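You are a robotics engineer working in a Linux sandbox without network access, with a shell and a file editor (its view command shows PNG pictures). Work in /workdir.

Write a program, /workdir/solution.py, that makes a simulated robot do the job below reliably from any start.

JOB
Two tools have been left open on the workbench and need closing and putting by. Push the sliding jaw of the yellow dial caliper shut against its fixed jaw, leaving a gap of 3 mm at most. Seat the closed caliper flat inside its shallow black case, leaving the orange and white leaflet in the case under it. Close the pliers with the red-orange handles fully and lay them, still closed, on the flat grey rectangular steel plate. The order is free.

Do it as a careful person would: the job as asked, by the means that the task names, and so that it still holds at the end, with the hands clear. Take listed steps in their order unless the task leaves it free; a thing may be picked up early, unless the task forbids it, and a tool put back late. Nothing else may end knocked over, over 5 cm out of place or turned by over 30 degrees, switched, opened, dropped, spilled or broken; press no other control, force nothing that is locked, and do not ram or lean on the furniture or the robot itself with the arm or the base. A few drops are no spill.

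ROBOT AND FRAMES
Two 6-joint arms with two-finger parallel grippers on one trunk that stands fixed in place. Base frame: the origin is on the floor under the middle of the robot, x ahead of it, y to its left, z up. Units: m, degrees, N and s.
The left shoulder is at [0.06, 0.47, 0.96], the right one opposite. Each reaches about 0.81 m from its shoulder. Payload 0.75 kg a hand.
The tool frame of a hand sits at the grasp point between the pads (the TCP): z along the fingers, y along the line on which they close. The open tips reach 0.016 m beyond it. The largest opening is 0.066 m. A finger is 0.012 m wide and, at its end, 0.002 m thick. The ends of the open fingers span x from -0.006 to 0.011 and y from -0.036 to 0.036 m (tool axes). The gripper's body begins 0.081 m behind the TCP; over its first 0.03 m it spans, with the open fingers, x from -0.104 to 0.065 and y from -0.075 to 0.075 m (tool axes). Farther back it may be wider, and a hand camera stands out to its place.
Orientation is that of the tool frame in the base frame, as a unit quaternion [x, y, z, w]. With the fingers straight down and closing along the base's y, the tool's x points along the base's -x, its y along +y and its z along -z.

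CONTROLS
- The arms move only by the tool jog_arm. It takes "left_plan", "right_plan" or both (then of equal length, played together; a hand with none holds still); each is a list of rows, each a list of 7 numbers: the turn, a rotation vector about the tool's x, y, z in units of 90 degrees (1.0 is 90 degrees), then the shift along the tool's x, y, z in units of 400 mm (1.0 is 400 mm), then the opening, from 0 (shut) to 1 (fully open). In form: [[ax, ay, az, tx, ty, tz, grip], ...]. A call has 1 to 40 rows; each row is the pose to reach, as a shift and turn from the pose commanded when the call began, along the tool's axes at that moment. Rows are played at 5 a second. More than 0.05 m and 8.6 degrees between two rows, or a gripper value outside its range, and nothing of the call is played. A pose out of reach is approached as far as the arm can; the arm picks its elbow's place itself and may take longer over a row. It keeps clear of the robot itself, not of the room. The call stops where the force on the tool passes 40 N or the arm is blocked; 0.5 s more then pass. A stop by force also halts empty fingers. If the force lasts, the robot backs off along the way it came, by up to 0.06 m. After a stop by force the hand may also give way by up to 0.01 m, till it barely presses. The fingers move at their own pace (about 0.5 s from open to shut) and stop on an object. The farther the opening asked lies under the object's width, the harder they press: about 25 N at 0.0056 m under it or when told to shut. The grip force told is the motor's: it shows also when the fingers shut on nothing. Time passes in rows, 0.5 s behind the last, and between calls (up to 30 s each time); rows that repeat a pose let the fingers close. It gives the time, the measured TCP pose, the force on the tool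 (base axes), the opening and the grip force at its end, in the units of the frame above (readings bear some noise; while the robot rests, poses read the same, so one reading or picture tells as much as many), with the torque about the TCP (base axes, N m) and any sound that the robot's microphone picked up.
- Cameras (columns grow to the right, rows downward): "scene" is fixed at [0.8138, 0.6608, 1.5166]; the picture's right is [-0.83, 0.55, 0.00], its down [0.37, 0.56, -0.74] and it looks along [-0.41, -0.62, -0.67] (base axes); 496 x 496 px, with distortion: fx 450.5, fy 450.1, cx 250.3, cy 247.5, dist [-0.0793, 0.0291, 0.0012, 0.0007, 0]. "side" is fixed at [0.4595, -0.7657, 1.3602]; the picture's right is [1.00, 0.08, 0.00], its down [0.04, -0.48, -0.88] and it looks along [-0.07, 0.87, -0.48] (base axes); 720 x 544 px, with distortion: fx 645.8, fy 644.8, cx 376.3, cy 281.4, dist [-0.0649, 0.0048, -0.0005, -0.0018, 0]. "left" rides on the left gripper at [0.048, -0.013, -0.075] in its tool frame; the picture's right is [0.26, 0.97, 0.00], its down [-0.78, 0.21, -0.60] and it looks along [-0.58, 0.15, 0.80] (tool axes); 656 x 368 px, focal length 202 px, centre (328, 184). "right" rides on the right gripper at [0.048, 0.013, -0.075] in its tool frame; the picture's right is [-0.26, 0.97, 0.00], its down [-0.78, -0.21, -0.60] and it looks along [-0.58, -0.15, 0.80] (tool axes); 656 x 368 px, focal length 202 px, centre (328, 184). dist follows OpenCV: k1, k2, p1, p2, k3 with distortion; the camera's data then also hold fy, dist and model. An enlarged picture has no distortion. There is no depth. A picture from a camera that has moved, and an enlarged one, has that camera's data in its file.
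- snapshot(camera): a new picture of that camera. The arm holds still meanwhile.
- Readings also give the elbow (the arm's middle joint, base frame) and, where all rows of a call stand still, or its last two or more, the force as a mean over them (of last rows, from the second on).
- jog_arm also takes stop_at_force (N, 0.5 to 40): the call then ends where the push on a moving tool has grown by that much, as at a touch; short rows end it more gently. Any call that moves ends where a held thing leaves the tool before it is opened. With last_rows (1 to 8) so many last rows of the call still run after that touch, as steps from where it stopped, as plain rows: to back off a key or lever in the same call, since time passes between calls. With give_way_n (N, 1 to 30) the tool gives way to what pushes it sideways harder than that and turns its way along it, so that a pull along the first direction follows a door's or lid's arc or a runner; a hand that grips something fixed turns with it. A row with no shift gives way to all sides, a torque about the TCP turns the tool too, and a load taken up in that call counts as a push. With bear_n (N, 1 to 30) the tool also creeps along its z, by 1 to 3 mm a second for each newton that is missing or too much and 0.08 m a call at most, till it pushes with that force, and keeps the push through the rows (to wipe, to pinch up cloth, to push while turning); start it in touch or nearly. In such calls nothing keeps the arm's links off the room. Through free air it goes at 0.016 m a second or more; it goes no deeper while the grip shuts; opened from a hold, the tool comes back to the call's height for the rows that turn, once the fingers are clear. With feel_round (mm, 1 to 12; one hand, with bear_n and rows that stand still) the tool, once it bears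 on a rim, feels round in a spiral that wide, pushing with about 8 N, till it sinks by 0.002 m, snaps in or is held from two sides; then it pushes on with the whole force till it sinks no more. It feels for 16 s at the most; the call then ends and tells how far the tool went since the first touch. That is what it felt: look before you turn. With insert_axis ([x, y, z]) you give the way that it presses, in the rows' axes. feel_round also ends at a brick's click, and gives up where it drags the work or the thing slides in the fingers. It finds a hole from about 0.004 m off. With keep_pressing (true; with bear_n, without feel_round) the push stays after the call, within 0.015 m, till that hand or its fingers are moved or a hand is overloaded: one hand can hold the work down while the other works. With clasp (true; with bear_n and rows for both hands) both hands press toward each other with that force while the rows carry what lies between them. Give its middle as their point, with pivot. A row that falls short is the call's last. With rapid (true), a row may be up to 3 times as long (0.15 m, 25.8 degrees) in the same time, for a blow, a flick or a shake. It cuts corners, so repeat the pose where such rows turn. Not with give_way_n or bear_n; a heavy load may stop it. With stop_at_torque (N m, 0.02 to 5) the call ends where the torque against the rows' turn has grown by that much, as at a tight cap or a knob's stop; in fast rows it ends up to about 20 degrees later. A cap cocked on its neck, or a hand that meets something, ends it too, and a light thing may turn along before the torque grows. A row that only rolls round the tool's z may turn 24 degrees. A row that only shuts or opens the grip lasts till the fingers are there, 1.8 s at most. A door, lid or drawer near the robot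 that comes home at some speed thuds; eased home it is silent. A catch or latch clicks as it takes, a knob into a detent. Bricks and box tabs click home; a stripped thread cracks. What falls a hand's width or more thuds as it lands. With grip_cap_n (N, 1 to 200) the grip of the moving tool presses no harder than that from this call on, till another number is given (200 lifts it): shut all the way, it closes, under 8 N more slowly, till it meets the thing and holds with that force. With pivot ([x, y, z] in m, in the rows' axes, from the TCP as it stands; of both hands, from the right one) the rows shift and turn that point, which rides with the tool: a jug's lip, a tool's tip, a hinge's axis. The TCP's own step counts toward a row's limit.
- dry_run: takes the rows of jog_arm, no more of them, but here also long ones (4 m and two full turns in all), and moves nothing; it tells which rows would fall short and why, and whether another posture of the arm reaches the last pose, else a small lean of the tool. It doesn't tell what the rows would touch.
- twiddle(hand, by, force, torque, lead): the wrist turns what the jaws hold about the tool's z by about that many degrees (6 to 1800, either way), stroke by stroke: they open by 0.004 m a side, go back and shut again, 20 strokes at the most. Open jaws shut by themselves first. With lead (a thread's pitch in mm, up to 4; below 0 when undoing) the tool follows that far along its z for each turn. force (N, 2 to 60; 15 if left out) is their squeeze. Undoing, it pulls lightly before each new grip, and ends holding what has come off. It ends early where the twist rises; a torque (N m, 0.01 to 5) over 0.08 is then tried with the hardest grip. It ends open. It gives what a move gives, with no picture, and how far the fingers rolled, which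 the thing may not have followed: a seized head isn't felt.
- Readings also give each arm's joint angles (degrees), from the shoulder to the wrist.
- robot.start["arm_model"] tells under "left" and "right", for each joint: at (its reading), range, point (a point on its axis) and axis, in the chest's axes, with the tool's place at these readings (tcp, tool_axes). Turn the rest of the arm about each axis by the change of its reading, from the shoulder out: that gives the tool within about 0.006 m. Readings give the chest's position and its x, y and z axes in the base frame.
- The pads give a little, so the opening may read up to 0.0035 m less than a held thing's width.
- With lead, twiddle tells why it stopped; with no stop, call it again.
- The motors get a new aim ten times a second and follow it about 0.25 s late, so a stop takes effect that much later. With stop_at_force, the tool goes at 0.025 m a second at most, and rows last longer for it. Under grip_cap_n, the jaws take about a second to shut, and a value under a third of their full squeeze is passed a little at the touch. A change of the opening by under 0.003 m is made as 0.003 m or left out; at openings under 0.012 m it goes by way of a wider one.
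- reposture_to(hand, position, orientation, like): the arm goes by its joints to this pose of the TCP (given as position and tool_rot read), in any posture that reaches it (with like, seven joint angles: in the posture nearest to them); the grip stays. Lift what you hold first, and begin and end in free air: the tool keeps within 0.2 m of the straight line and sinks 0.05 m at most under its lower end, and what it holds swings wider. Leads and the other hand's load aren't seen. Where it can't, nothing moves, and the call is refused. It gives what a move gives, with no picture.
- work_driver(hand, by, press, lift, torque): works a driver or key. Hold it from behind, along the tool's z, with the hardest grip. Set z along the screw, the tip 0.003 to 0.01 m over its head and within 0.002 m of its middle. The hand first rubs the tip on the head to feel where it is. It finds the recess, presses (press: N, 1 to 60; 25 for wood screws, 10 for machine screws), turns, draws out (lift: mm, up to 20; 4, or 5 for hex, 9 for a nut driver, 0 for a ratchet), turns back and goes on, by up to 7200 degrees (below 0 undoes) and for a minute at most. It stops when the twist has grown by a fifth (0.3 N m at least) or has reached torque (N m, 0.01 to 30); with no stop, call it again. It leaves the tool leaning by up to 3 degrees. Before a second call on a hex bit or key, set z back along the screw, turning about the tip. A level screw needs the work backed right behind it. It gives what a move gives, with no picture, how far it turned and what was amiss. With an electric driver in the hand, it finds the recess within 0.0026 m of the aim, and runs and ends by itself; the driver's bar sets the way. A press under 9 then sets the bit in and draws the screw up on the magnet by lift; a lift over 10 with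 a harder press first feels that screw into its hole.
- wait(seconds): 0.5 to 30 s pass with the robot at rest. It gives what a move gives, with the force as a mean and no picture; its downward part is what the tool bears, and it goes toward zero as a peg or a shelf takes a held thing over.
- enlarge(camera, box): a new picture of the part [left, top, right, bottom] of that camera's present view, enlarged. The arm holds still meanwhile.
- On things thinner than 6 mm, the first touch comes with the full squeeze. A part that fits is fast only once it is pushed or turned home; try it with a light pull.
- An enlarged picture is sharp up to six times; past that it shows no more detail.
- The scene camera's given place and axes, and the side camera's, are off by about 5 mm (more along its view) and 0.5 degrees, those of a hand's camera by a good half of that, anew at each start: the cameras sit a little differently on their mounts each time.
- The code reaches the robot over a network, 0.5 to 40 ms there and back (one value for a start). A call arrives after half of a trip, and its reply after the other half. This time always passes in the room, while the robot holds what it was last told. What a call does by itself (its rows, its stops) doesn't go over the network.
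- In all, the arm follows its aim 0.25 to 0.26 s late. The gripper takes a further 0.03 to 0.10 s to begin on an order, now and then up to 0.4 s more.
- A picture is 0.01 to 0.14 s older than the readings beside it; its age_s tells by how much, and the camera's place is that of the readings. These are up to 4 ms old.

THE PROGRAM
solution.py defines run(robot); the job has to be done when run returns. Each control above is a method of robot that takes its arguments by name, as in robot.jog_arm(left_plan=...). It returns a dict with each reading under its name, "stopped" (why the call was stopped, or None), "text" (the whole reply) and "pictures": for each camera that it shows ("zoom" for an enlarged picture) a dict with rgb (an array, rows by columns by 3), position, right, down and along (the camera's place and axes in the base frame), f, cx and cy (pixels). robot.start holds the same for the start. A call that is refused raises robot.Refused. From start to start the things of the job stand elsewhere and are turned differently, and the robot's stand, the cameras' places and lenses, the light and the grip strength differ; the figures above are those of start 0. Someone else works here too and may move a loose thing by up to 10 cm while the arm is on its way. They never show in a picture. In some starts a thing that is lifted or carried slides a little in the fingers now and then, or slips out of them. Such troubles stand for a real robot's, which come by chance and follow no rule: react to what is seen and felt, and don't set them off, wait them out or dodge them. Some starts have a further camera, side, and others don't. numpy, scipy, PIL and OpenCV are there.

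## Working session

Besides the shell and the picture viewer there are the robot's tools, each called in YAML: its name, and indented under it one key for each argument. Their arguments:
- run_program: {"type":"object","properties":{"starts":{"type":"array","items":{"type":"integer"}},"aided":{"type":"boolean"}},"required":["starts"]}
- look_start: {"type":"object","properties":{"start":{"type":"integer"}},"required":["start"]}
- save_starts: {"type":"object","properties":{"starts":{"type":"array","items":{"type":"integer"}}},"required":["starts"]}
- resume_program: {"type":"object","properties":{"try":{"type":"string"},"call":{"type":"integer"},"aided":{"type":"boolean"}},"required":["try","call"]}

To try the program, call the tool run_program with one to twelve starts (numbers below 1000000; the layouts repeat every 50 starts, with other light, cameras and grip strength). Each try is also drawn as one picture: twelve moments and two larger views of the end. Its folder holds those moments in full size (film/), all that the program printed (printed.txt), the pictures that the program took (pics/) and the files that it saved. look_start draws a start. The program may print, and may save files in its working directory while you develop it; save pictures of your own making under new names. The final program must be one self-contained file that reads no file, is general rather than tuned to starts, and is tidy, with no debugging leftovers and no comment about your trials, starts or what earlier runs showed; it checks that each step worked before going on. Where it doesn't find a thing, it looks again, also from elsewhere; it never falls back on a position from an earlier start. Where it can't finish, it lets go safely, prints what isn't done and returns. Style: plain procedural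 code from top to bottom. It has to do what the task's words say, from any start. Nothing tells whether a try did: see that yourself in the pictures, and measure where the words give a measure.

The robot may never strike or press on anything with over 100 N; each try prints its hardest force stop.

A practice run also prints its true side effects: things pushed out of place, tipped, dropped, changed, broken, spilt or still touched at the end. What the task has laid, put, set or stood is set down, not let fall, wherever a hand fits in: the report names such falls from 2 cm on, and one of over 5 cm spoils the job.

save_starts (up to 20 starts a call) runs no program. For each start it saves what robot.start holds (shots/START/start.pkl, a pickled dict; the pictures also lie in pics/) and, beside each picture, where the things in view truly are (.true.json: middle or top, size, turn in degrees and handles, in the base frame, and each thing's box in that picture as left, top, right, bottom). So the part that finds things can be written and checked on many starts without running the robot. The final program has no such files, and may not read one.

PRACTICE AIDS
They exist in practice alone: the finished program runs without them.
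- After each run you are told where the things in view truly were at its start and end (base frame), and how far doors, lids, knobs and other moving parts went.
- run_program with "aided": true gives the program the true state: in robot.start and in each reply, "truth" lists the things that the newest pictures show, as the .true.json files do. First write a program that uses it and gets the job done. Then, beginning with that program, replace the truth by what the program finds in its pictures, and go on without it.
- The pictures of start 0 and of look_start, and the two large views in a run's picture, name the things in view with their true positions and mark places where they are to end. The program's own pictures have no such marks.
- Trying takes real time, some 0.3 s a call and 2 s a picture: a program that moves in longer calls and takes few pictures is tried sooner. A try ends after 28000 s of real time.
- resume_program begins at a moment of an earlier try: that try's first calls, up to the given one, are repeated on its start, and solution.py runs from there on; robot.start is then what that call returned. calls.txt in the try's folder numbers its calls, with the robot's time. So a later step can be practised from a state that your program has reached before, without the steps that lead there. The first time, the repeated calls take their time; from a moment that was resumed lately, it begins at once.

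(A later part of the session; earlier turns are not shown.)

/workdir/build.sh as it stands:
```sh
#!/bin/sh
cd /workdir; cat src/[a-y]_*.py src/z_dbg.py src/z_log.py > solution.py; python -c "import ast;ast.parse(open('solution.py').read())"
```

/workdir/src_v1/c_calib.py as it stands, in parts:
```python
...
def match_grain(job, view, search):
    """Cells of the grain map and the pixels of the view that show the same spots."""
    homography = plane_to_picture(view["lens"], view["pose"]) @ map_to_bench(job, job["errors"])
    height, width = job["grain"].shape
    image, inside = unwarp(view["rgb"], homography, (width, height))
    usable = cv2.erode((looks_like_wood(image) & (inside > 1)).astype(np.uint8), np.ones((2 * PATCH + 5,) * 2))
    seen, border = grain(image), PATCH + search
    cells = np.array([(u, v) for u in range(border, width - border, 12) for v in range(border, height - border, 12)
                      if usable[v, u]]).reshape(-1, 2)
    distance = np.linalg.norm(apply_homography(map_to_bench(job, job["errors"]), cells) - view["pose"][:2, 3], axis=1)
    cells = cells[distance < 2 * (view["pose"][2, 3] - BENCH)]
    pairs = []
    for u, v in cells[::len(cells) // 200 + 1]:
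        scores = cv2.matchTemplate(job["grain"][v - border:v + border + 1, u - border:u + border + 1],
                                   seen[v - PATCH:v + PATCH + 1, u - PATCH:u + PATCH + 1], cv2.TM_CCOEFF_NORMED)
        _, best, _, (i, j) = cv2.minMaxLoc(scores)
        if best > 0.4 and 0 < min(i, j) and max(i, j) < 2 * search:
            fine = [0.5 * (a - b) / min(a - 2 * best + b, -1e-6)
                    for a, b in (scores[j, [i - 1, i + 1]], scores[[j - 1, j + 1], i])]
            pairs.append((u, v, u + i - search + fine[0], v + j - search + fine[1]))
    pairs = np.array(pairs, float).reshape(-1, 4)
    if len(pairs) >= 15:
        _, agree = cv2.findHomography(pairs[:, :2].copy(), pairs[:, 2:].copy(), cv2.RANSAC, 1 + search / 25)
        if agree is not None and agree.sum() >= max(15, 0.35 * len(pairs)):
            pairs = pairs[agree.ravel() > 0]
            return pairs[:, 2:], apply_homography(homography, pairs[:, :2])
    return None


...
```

```bash
cd /workdir && cat src/g_plan.py src/h_work.py src/z_dbg.py src/z_log.py src/x_inject.txt; cat rs.py
```

```text
# ---------------------------------------------------------------- choosing grips and places

LEANS = {"caliper": range(-20, 41, 5), "pliers": range(-15, 43, 3)}
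GRIP_HEIGHT = 6.4 * MM
COST_LIMIT = 30


def grip_place(name, thing):
    """The frame, on the surface under the thing, where it is gripped.

    That is the caliper's dial. Open pliers fit the hand only near their joint; shut ones are held behind the guards."""
    if name == "caliper":
        return thing["pose"] @ frame((DIAL[0] + thing["gap"], DIAL[1], 0))
    return thing["pose"] @ frame((np.interp(thing["gap"], (5, 25), (-0.046, -0.031)), 0, 0))


def grip_pose(name, thing, grip):
    """The tool across the thing, with the lowest edge of the fingertips on the surface."""
    side, lean = grip
    lowest = 4.8 * MM * abs(np.sin(np.radians(lean)))
    ahead = (GRIP_HEIGHT - lowest) * np.tan(np.radians(lean))
    return grip_place(name, thing) @ frame(turn=(0, 0, side)) @ tool_pose((ahead, 0, lowest), 0, lean)


def overhang(name, thing, target):
    """How far the thing's outline reaches beyond the seat; below 0 if it has room all round."""
    corners = transform(np.linalg.inv(target["pose"]) @ thing["pose"], all_corners(MODELS[name](thing["gap"])))
    return np.max(np.abs(corners[:, :2]) - ROOM[TARGET[name]])


def goals_on(name, target):
    """The ways in which the shut thing may lie on its target, each with a cost."""
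    seat = raised(target["pose"], SEAT[TARGET[name]])
    if name == "caliper":
        return [(seat @ frame(turn=(0, 0, yaw)) @ frame((0, -3 * MM, 0)), 0.0) for yaw in (0, 180)]
    goals = []
    outline = all_corners(pliers_model(0))
    for yaw in range(0, 360, 5):
        for x in np.arange(-30, 31, 10) * MM:
            for y in np.arange(-20, 21, 10) * MM:
                pose = frame((x, y, 0), (0, 0, yaw)) @ frame(-MIDDLE["pliers"])
                beyond = np.max(np.abs(transform(pose, outline)[:, :2]) - ROOM["plate"])
                if beyond < 0.04:
                    goals.append((seat @ pose, np.hypot(x, y) / 0.05 + max(beyond + 0.003, 0) / 0.01))
    return goals


def best_goal(hand, hold, goals):
    """The cost and pose of the best goal for a thing in whose frame the tool has the pose `hold`."""
    cost, best = np.inf, None
    for pose, own_cost in goals:
        if own_cost >= cost:
            break
        total = own_cost + strain(hand, raised(pose @ hold, 0.02))
        if total < cost:
            cost, best = total, pose
    return cost, best


def plan_move(name, thing, target):
    """The cheapest hand, grip and goal, or None if no hand gets at both the thing and its target."""
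    yaw = heading(thing["pose"][:, 0])
    goals = sorted([(pose, cost + abs(wrapped(heading(pose[:, 0]) - yaw)) / 500) for pose, cost in goals_on(name, target)],
                   key=lambda goal: goal[1])
    plans = []
    for hand in SIDE:
        for grip in [(side, lean) for side in (0, 180) for lean in LEANS[name]]:
            tools = [grip_pose(name, state, grip) for state in (thing, dict(thing, gap=0.0))]
            cost = max(strain(hand, raised(tool, 0.02)) for tool in tools) + ((grip[1] - 8) / 30) ** 2
            cost += max(tools[0][0, 0], 0) * (max(grip[1] - 20, 0) / 8) ** 2
            if cost < COST_LIMIT:
                goal_cost, goal = best_goal(hand, np.linalg.inv(thing["pose"]) @ tools[1], goals)
                plans.append({"cost": cost + goal_cost, "hand": hand, "grip": grip, "goal": goal})
    return min([plan for plan in plans if plan["cost"] < COST_LIMIT], key=lambda plan: plan["cost"], default=None)


# ---------------------------------------------------------------- handling the two tools
# A load is a thing in the fingers: its name and gap, and the tool's pose in its frame as it was gripped
# ("grip") and as last seen ("hold").

GRIP_WIDTH = {"caliper": (0.028, 0.043), "pliers": (0.024, 0.060)}      # the opening that is read in a proper grip
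PLIERS_WAIST = 0.0385                           # a wider grip is on the tips of the guards, where the pliers swing
SHUT = {"caliper": 2 * MM, "pliers": 1.5}     # the widest gap that counts as shut
OVERHANG = {"caliper": 1.5 * MM, "pliers": 0.035}                       # the most that may seem to lie beyond the seat
CARRY_HEIGHT = 0.072                            # clears the other tools on the bench


def is_loaded(job, hand):
    return job["opening"][hand] == 0 and job["reading"][hand + "_opening"] > 3 * MM


def carried(job, hand, load):
    return {"pose": true_tool(job, hand) @ np.linalg.inv(load["hold"]), "gap": load["gap"]}


def is_seated(job, name, thing):
    return overhang(name, thing, job["seen"][TARGET[name]]) < OVERHANG[name]


def fault_of(job, name, thing):
    """What is amiss with a thing that lies like this, in words, or None."""
    if thing["gap"] > SHUT[name]:
        return "not shut"
    if name not in job["laid"] or not is_seated(job, name, thing):
        return f"not set down on the {TARGET[name]}"
    return None


def look_closely(job, hand, name, guess):
    """A lying thing as seen from the hand, or None if it isn't near the guess."""
    views = [look_by_hand(job, hand)]
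    thing = fit_thing(views, name, levelled(job, name, guess), 8 * MM)
    if thing["share"] < GOOD or not is_sure(name, thing):
        say('doubt', name, show(thing))
        thing = fit_lying(job, views + scene_views(job, [guess["pose"][:3, 3]]), name, guess)
    say('close', name, show(thing)); tt(job, name)
    return thing if is_sure(name, thing) else None


def look_at_load(job, hand, load):
    """Update how the load lies in the fingers. Returns the views, with the load counted as hiding part of them."""
    name = load["name"]
    views = [look_by_hand(job, hand)]
    views += scene_views(job, [transform(carried(job, hand, load)["pose"], MIDDLE[name])], 0.15)
    thing = fit_loosely(views, name, carried(job, hand, load))
    say('held', name, show(thing)); tt(job, name)
    if is_sure(name, thing):
        load.update(hold=np.linalg.inv(thing["pose"]) @ true_tool(job, hand), gap=thing["gap"])
    solids = [solid for _, solid in placed(MODELS[name](thing["gap"]), thing["pose"])]
    return [dict(view, hidden=view["hidden"] + solids) for view in views]


def follow_target(job, name, views):
    """Update where the case or the plate is, also if it has been moved. Tells whether it is in sight."""
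    before = job["seen"][name]
    target = fit_thing(views, name, before, 2.5 * MM)
    say('target', show(target)); tt(job, name)
    if target["share"] < 0.45:
        elsewhere = likeliest(job, views + overview(job), name)
        elsewhere = fit_thing(views + scene_views(job, [elsewhere["pose"][:3, 3]], 0.15), name, elsewhere, 2.5 * MM)
        say('elsewhere', show(elsewhere))
        if elsewhere["share"] > target["share"] + 0.2:
            target = elsewhere
            if target["pose"][:, 0] @ before["pose"][:, 0] < 0:
                target["pose"] = displaced(target["pose"], turn=(0, 0, 180))
    if is_sure(name, target):
        job["seen"][name] = target
    return target["share"] > 0.2


def approach(job, hand, name, thing, grip):
    """Bring the open hand close over the thing, looking at it on the way. Returns it as last seen, or None."""
    on_bench = thing["pose"][2, 3] < BENCH + 2 * MM
    job["opening"][hand] = FULL_OPENING if name == "pliers" else 0.054 if on_bench else 0.049
    for height in (0.08, 0.028):
        if thing:
            go_to(job, hand, raised(grip_pose(name, thing, grip), height)); st(job, hand, 'hover')
            thing = look_closely(job, hand, name, thing)
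    return thing


def take(job, hand, name, thing, grip):
    """Come down round the thing, feel for the surface under it and grip it. Tells whether it is properly held."""
    down = grip_pose(name, thing, grip)
    surface = sink(job, hand, down, (-3 if thing.get("propped") else -10) * MM); st(job, hand, 'touched', down)
    if surface > 6 * MM:
        return False
    pressing = job["aim"][hand]
    shift_by(job, hand, (0, 0, 5 * MM))
    # The dial is gripped with the fingertips clear of the bench, so that pressing down then loads the caliper alone.
    by_dial = name == "caliper" and not thing.get("propped")
    for _ in range(12):
        if by_dial and height_over(job, hand, down) < surface + 2.8 * MM:
            steer_to(job, hand, raised(down, surface + 5 * MM), gain=0.5); st(job, hand, '  up', down)
    if not set_opening(job, hand, 0.0, 5):
        set_opening(job, hand, 0.0, 5)
    st(job, hand, 'gripped', down)
    if by_dial:
        command(job, hand, pressing, 4 * MM)
    return GRIP_WIDTH[name][0] < job["reading"][hand + "_opening"] < GRIP_WIDTH[name][1]


def let_go(job, hand):
    """Open the fingers a little and draw them up."""
    if job["opening"][hand] == 0:
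        set_opening(job, hand, np.clip(job["reading"][hand + "_opening"] + 0.012, 0.048, FULL_OPENING), 4); st(job, hand, 'opened')
    # After a push the command is ahead of the hand, which would spring forward as it comes free.
    ahead = (job["aim"][hand] - read_pose(job["reading"], hand))[:3, 3]
    shift_by(job, hand, (-ahead[0], -ahead[1], max(-ahead[2], 0)), 5 * MM); st(job, hand, 'relaxed')
    rise_to(job, hand, height_of(job, hand) + 0.025, 5 * MM); st(job, hand, 'risen')


def slide_shut(job, hand, caliper):
    """Push the gripped dial toward the fixed jaw, pressing the caliper down. Returns it as then seen, or None."""
    for _ in range(3):
        gap, along = caliper["gap"], caliper["pose"][:3, 0]
        if gap < 0.8 * MM or caliper.get("propped"):
            break
        shift_by(job, hand, -along * (gap + 5 * MM), 5 * MM); st(job, hand, 'slid')
        left_over = along @ (tips_of(true_tool(job, hand)) - grip_place("caliper", dict(caliper, gap=0))[:3, 3])
        caliper = look_closely(job, hand, "caliper", dict(caliper, gap=max(left_over, 0)))
        if caliper is None or caliper["gap"] > gap - MM and left_over < gap - 4 * MM:
            break
    return caliper


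def squeeze_shut(job, hand, pliers, grip):
    """Squeeze the handles, anew if need be, till the pliers are shut and held by their waist. Returns them, or None."""
    for widest in (PLIERS_WAIST, PLIERS_WAIST, FULL_OPENING):
        if not take(job, hand, "pliers", pliers, grip):
            break
        # The pliers creep toward their nose as the handles come together.
        guess = {"pose": pliers["pose"] @ frame((pliers["gap"] * 0.35 * MM, 0, 0)), "gap": 0.0}
        pliers = look_closely(job, hand, "pliers", guess)
        if pliers is None or pliers["gap"] < SHUT["pliers"] and job["reading"][hand + "_opening"] < widest:
            return pliers
        set_opening(job, hand, FULL_OPENING, 4)
        let_go(job, hand)
        pliers = look_closely(job, hand, "pliers", pliers)
        if pliers is None:
            break
    return None


def carry_over(job, hand, load, target):
    """Lift the load and carry it, in short legs that keep its height, till the tool is over `target`."""
    start = true_tool(job, hand)
    if distance_beside(job, hand, target) < 0.025 and abs(yaw_change(hand, start, target)) < 15:
        height = max(tips_of(target)[2] - BENCH + 0.03, height_of(job, hand))
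    else:
        rise_to(job, hand, CARRY_HEIGHT, 0.01); st(job, hand, 'lifted')
        if is_loaded(job, hand):
            look_at_load(job, hand, load)
        thing = carried(job, hand, load)
        lowest = transform(thing["pose"], all_corners(MODELS[load["name"]](thing["gap"])))[:, 2].min()
        height = CARRY_HEIGHT + max(tips_of(true_tool(job, hand))[2] - lowest - 8 * MM, 0)
    rise_to(job, hand, height, 0.01)
    for pose in poses_between(hand, true_tool(job, hand), raised(target, BENCH + height - tips_of(target)[2]), 0.07, 40):
        if is_loaded(job, hand):
            steer_to(job, hand, on_way_down(hand, pose), 0.02); st(job, hand, 'carry', pose)


def tool_for(job, load, goal):
    """The tool's pose that has the load at `goal`, which is given in the frame of its target.

    The tool keeps its slant: a load that has tipped in the fingers is levelled again by the surface."""
    shift, turn = difference(load["grip"], load["hold"])
    return job["seen"][TARGET[load["name"]]]["pose"] @ goal @ nudged(load["grip"], shift, (0, 0, turn[2]))


def lay_down(job, hand, load, goal):
    """Carry the load to its target and lower it, looking on the way down. Returns it as it rests there, or None."""
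    name = load["name"]
    planned_strain = strain(hand, tool_for(job, load, goal))
    for _ in range(4):
        carry_over(job, hand, load, tool_for(job, load, goal))
        for down_to in (0.026, -0.01):
            if not is_loaded(job, hand) or not follow_target(job, TARGET[name], look_at_load(job, hand, load)):
                return None
            tool = tool_for(job, load, goal)
            if strain(hand, tool) > planned_strain + 4:
                return None
            if distance_beside(job, hand, tool) > 0.025:
                break
            above = sink(job, hand, tool, down_to); st(job, hand, 'sunk', tool)
        else:
            thing = look_closely(job, hand, name, carried(job, hand, load)) or carried(job, hand, load)
            say('overhang', overhang(name, thing, job["seen"][TARGET[name]]) * 1000)
            if above < 8 * MM and is_seated(job, name, thing):
                return thing
    return None


def move(job, hand, name, thing, goal):
    """Lay the gripped thing on its target and return it as it lies there; failing that, lay it back where it lay."""
    home = true_tool(job, hand)
    grip = np.linalg.inv(thing["pose"]) @ home
    load = {"name": name, "gap": thing["gap"], "grip": grip, "hold": grip}
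    thing = lay_down(job, hand, load, np.linalg.inv(job["seen"][TARGET[name]]["pose"]) @ goal)
    if thing is None: say('NOT LAID', is_loaded(job, hand), job['reading']['stopped'])
    if thing is None and is_loaded(job, hand):
        carry_over(job, hand, load, home)
        sink(job, hand, home)
    return thing


def shut_and_move(job, name, thing, plan):
    """With the hand over the thing: shut it, lay it on its target unless it lies there already, and let go."""
    hand = plan["hand"]
    if name == "caliper":
        thing = slide_shut(job, hand, thing) if take(job, hand, name, thing, plan["grip"]) else None
    else:
        thing = squeeze_shut(job, hand, thing, plan["grip"])
    laid_before = job["laid"].pop(name, None)
    if thing and not (laid_before and is_seated(job, name, thing)):
        thing = move(job, hand, name, thing, plan["goal"])
        if thing and name == "caliper":
            thing = slide_shut(job, hand, thing) or thing
    let_go(job, hand)
    if thing:
        job["seen"][name] = job["laid"][name] = look_closely(job, hand, name, thing) or thing


def put_by(job, name):
    """One attempt at a thing. It is left alone if it turns out, from close by, to lie as it should."""
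    plan = plan_move(name, job["seen"][name], job["seen"][TARGET[name]])
    if plan is None:
        return
    say('plan', plan['cost'], plan['hand'], plan['grip'], show({'pose': plan['goal'], 'gap': 0}))
    thing = approach(job, plan["hand"], name, job["seen"][name], plan["grip"])
    if thing and fault_of(job, name, thing):
        shut_and_move(job, name, thing, plan)
    elif thing:
        job["laid"][name] = thing
    park(job, plan["hand"])


# ---------------------------------------------------------------- the job

def inspect(job, name, wide_views):
    """Find a thing and its target, and note what is amiss. Tells whether both were found."""
    for sought in (TARGET[name], name):
        if find(job, sought, wide_views) is None:
            job["faults"][name] = f"the {sought} wasn't found"
            return False
    thing, laid = job["seen"][name], job["laid"].get(name)
    job["faults"][name] = fault_of(job, name, laid if laid and alike(laid, thing, name) else thing)
    say('state', name, overhang(name, laid if laid and alike(laid, thing, name) else thing, job["seen"][TARGET[name]]) * 1000, job["faults"][name])
    return True


def work(job):
    """Look, and put by whatever needs it, till a last look finds nothing to do or the attempts are used up."""
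    attempts = dict.fromkeys(TARGET, 6)
    while True:
        wide_views = overview(job)
        for name in TARGET:
            found = inspect(job, name, wide_views)
            if job["faults"][name] and attempts[name] > 0:
                attempts[name] -= 1 if found else 3
                if found:
                    put_by(job, name)
                break
        else:
            return


def back_out(job):
    """Set down whatever is held, right where it is, and take both hands away."""
    for hand in SIDE:
        if is_loaded(job, hand):
            sink(job, hand, raised(true_tool(job, hand), -height_of(job, hand)))
        let_go(job, hand)
        park(job, hand)


def run(robot):
    job = new_job(robot)
    try:
        if calibrate(job):
            work(job)
        else:
            print("The hands' cameras didn't recognise the bench.")
    except robot.Refused as refusal:
        print("The work was broken off:", refusal)
        back_out(job)
    for name, fault in job["faults"].items():
        print(f"Not done with the {name}: {fault}." if fault else f"The {name}: shut and set down on the {TARGET[name]}.")


TRUE={'caliper':'dial caliper','case':'caliper case','plate':'steel plate','pliers':'pliers'}
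def tr(job,name):
    return [t for t in job['robot'].truth if t['name']==name and 'centre' in t][0]
def f1(a): return '['+' '.join(f'{x:.1f}' for x in a)+']'
def st(job,hand,tag,target=None):
    r=job['reading']; t=true_tool(job,hand)
    e='' if target is None else 'err '+f1(difference(target,t)[0]*1000)+f1(difference(target,t)[1])
    say(f"{len(job['robot'].log)-1:3d} {tag:8s}",f1((tips_of(t)-(0,0,BENCH))*1000),e,'lag',f1((job['aim'][hand]-read_pose(r,hand))[:3,3]*1000),'F',np.round(r[hand+'_wrist_force']).astype(int),f"open {r[hand+'_opening']*1000:.1f}",'q',np.round(r[hand+'_joint angles'][3:]).astype(int),r['stopped'] or '')
def tt(job,name):
    try:
        c=tr(job,TRUE[name]); g={'caliper':'caliper slide','pliers':'pliers handle'}.get(name)
        say('        truth',c['centre'] if name!='pliers' else tr(job,g)['pivot'],c['yaw'],c['tilt'],tr(job,g)['now'] if g else '')
    except Exception: pass
def show(c):
    e=Rotation.from_matrix(c['pose'][:3,:3]).as_euler('ZYX',degrees=True)
    return f1((c['pose'][:3,3]-(0,0,BENCH))*1000)+f1(e)+f" gap {c['gap']*(1000 if abs(c['gap'])<0.14 else 1):.1f} share {c.get('share',0):.2f} len {c.get('length',0):.2f}{' PROPPED' if c.get('propped') else ''}"
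import pickle, traceback
class Logger:
    def __init__(s, robot):
        s.robot=robot; s.start=robot.start; s.Refused=robot.Refused; s.log=[('start',{},robot.start)]; s.truth=robot.start.get('truth')
    def __getattr__(s,name):
        def f(**k):
            try: r=getattr(s.robot,name)(**k)
            except s.robot.Refused as e:
                s.log.append((name,k,str(e))); raise
            s.log.append((name,k,r))
            if r.get('truth'): s.truth=r['truth']
            return r
        return f
NOTES=[]
def say(*a):
    NOTES.append(' '.join(np.array2string(x,precision=2,suppress_small=True) if isinstance(x,np.ndarray) else (f'{x:.3g}' if isinstance(x,float) else str(x)) for x in a))
_run=run
def run(robot):
    L=Logger(robot)
    try: _run(L)
    except Exception: say(traceback.format_exc()); print('EXCEPTION',traceback.format_exc()[-600:])
    finally:
        if 'Replay' not in type(robot).__name__:
            pickle.dump(L.log,open('log.pkl','wb')); open('notes.txt','w').write('\n'.join(NOTES)+'\n')

# ---- dev-only fault injection
_put_by, _carry_over, _likeliest = put_by, carry_over, likeliest
DONE=set()
def put_by(job, name):
    if ('t',name) not in DONE:
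        DONE.add(('t',name)); t=job['seen'][TARGET[name]]
        d=(-0.03,-0.075,0) if name=='caliper' else (-0.04,0.07,0)
        job['seen'][TARGET[name]]=dict(t,pose=displaced(t['pose'],d,(0,0,12))); say('INJECT target',name)
    _put_by(job,name)
def carry_over(job,hand,load,target):
    if load['name']=='pliers' and 'drop' not in DONE:
        DONE.add('drop'); rise_to(job,hand,0.055,0.01); say('INJECT drop')
        set_opening(job,hand,0.06,1); set_opening(job,hand,0.0,1); DONE.discard(('t','pliers'))
    _carry_over(job,hand,load,target)
def likeliest(job,views,name):
    if ('l',name) not in DONE:
        DONE.add(('l',name)); say('INJECT not found',name); return None
    return _likeliest(job,views,name)
_run0=run
def run(robot):
    DONE.clear(); _run0(robot)
"""rs.py RUNPREFIX: short summary of aided runs"""
import sys,glob,pickle,numpy as np,re
for run in sorted(r for p in sys.argv[1:] for r in glob.glob(f'runs/{p}*')):
    L=pickle.load(open(run+'/log.pkl','rb')); N=open(run+'/notes.txt').read().split('\n')
    first={};last={};F=0
    for n,a,r in L:
        if isinstance(r,str): print('  REFUSED',r[:200]); continue
        for t in r.get('truth') or []:
            if 'centre' in t and 'yaw' in t and 'nut' not in t['name'] and 'bolt' not in t['name']:
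                first.setdefault(t['name'],t); last[t['name']]=t
        if r.get('stopped'): print('  stop',r['stopped'][:150])
    mv=[f"{k} {np.linalg.norm(np.subtract(first[k]['centre'],last[k]['centre']))*1000:.0f}mm {last[k]['yaw']-first[k]['yaw']:.0f}d" for k in first if k not in('pliers','dial caliper') and np.linalg.norm(np.subtract(first[k]['centre'],last[k]['centre']))>0.0025]
    cnt=lambda w:sum(l.startswith(w) for l in N)
    tilt=[int(N[i+1].split()[-2]) for i,l in enumerate(N) if l.startswith('held') and N[i+1].strip().startswith('truth')]
    print(run[5:],len(L),'plans',[' '.join(l.split()[1:5]) for l in N if l.startswith('plan')],'doubt',cnt('doubt'),'else',cnt('elsewhere'),'notlaid',cnt('NOT LAID'),'grips',[re.search(r'open (\S+)',l)[1] for l in N if 'gripped' in l],'tilt',max(tilt+[0]),'over',[l.split()[1] for l in N if l.startswith('overhang')],'moved',mv)
```

```bash
cd /workdir && sed -i 's/agree.sum() >= max(15, 0.35 \* len(pairs))/agree.sum() >= max(15, 0.25 * len(pairs))/' src/c_calib.py && grep -n "agree.sum" src/c_calib.py && ./build.sh && ls runs | tail -5
```

```text
108:        if agree is not None and agree.sum() >= max(15, 0.25 * len(pairs)):
014_start86
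015_start20
015_start21
015_start24
015_start25
```

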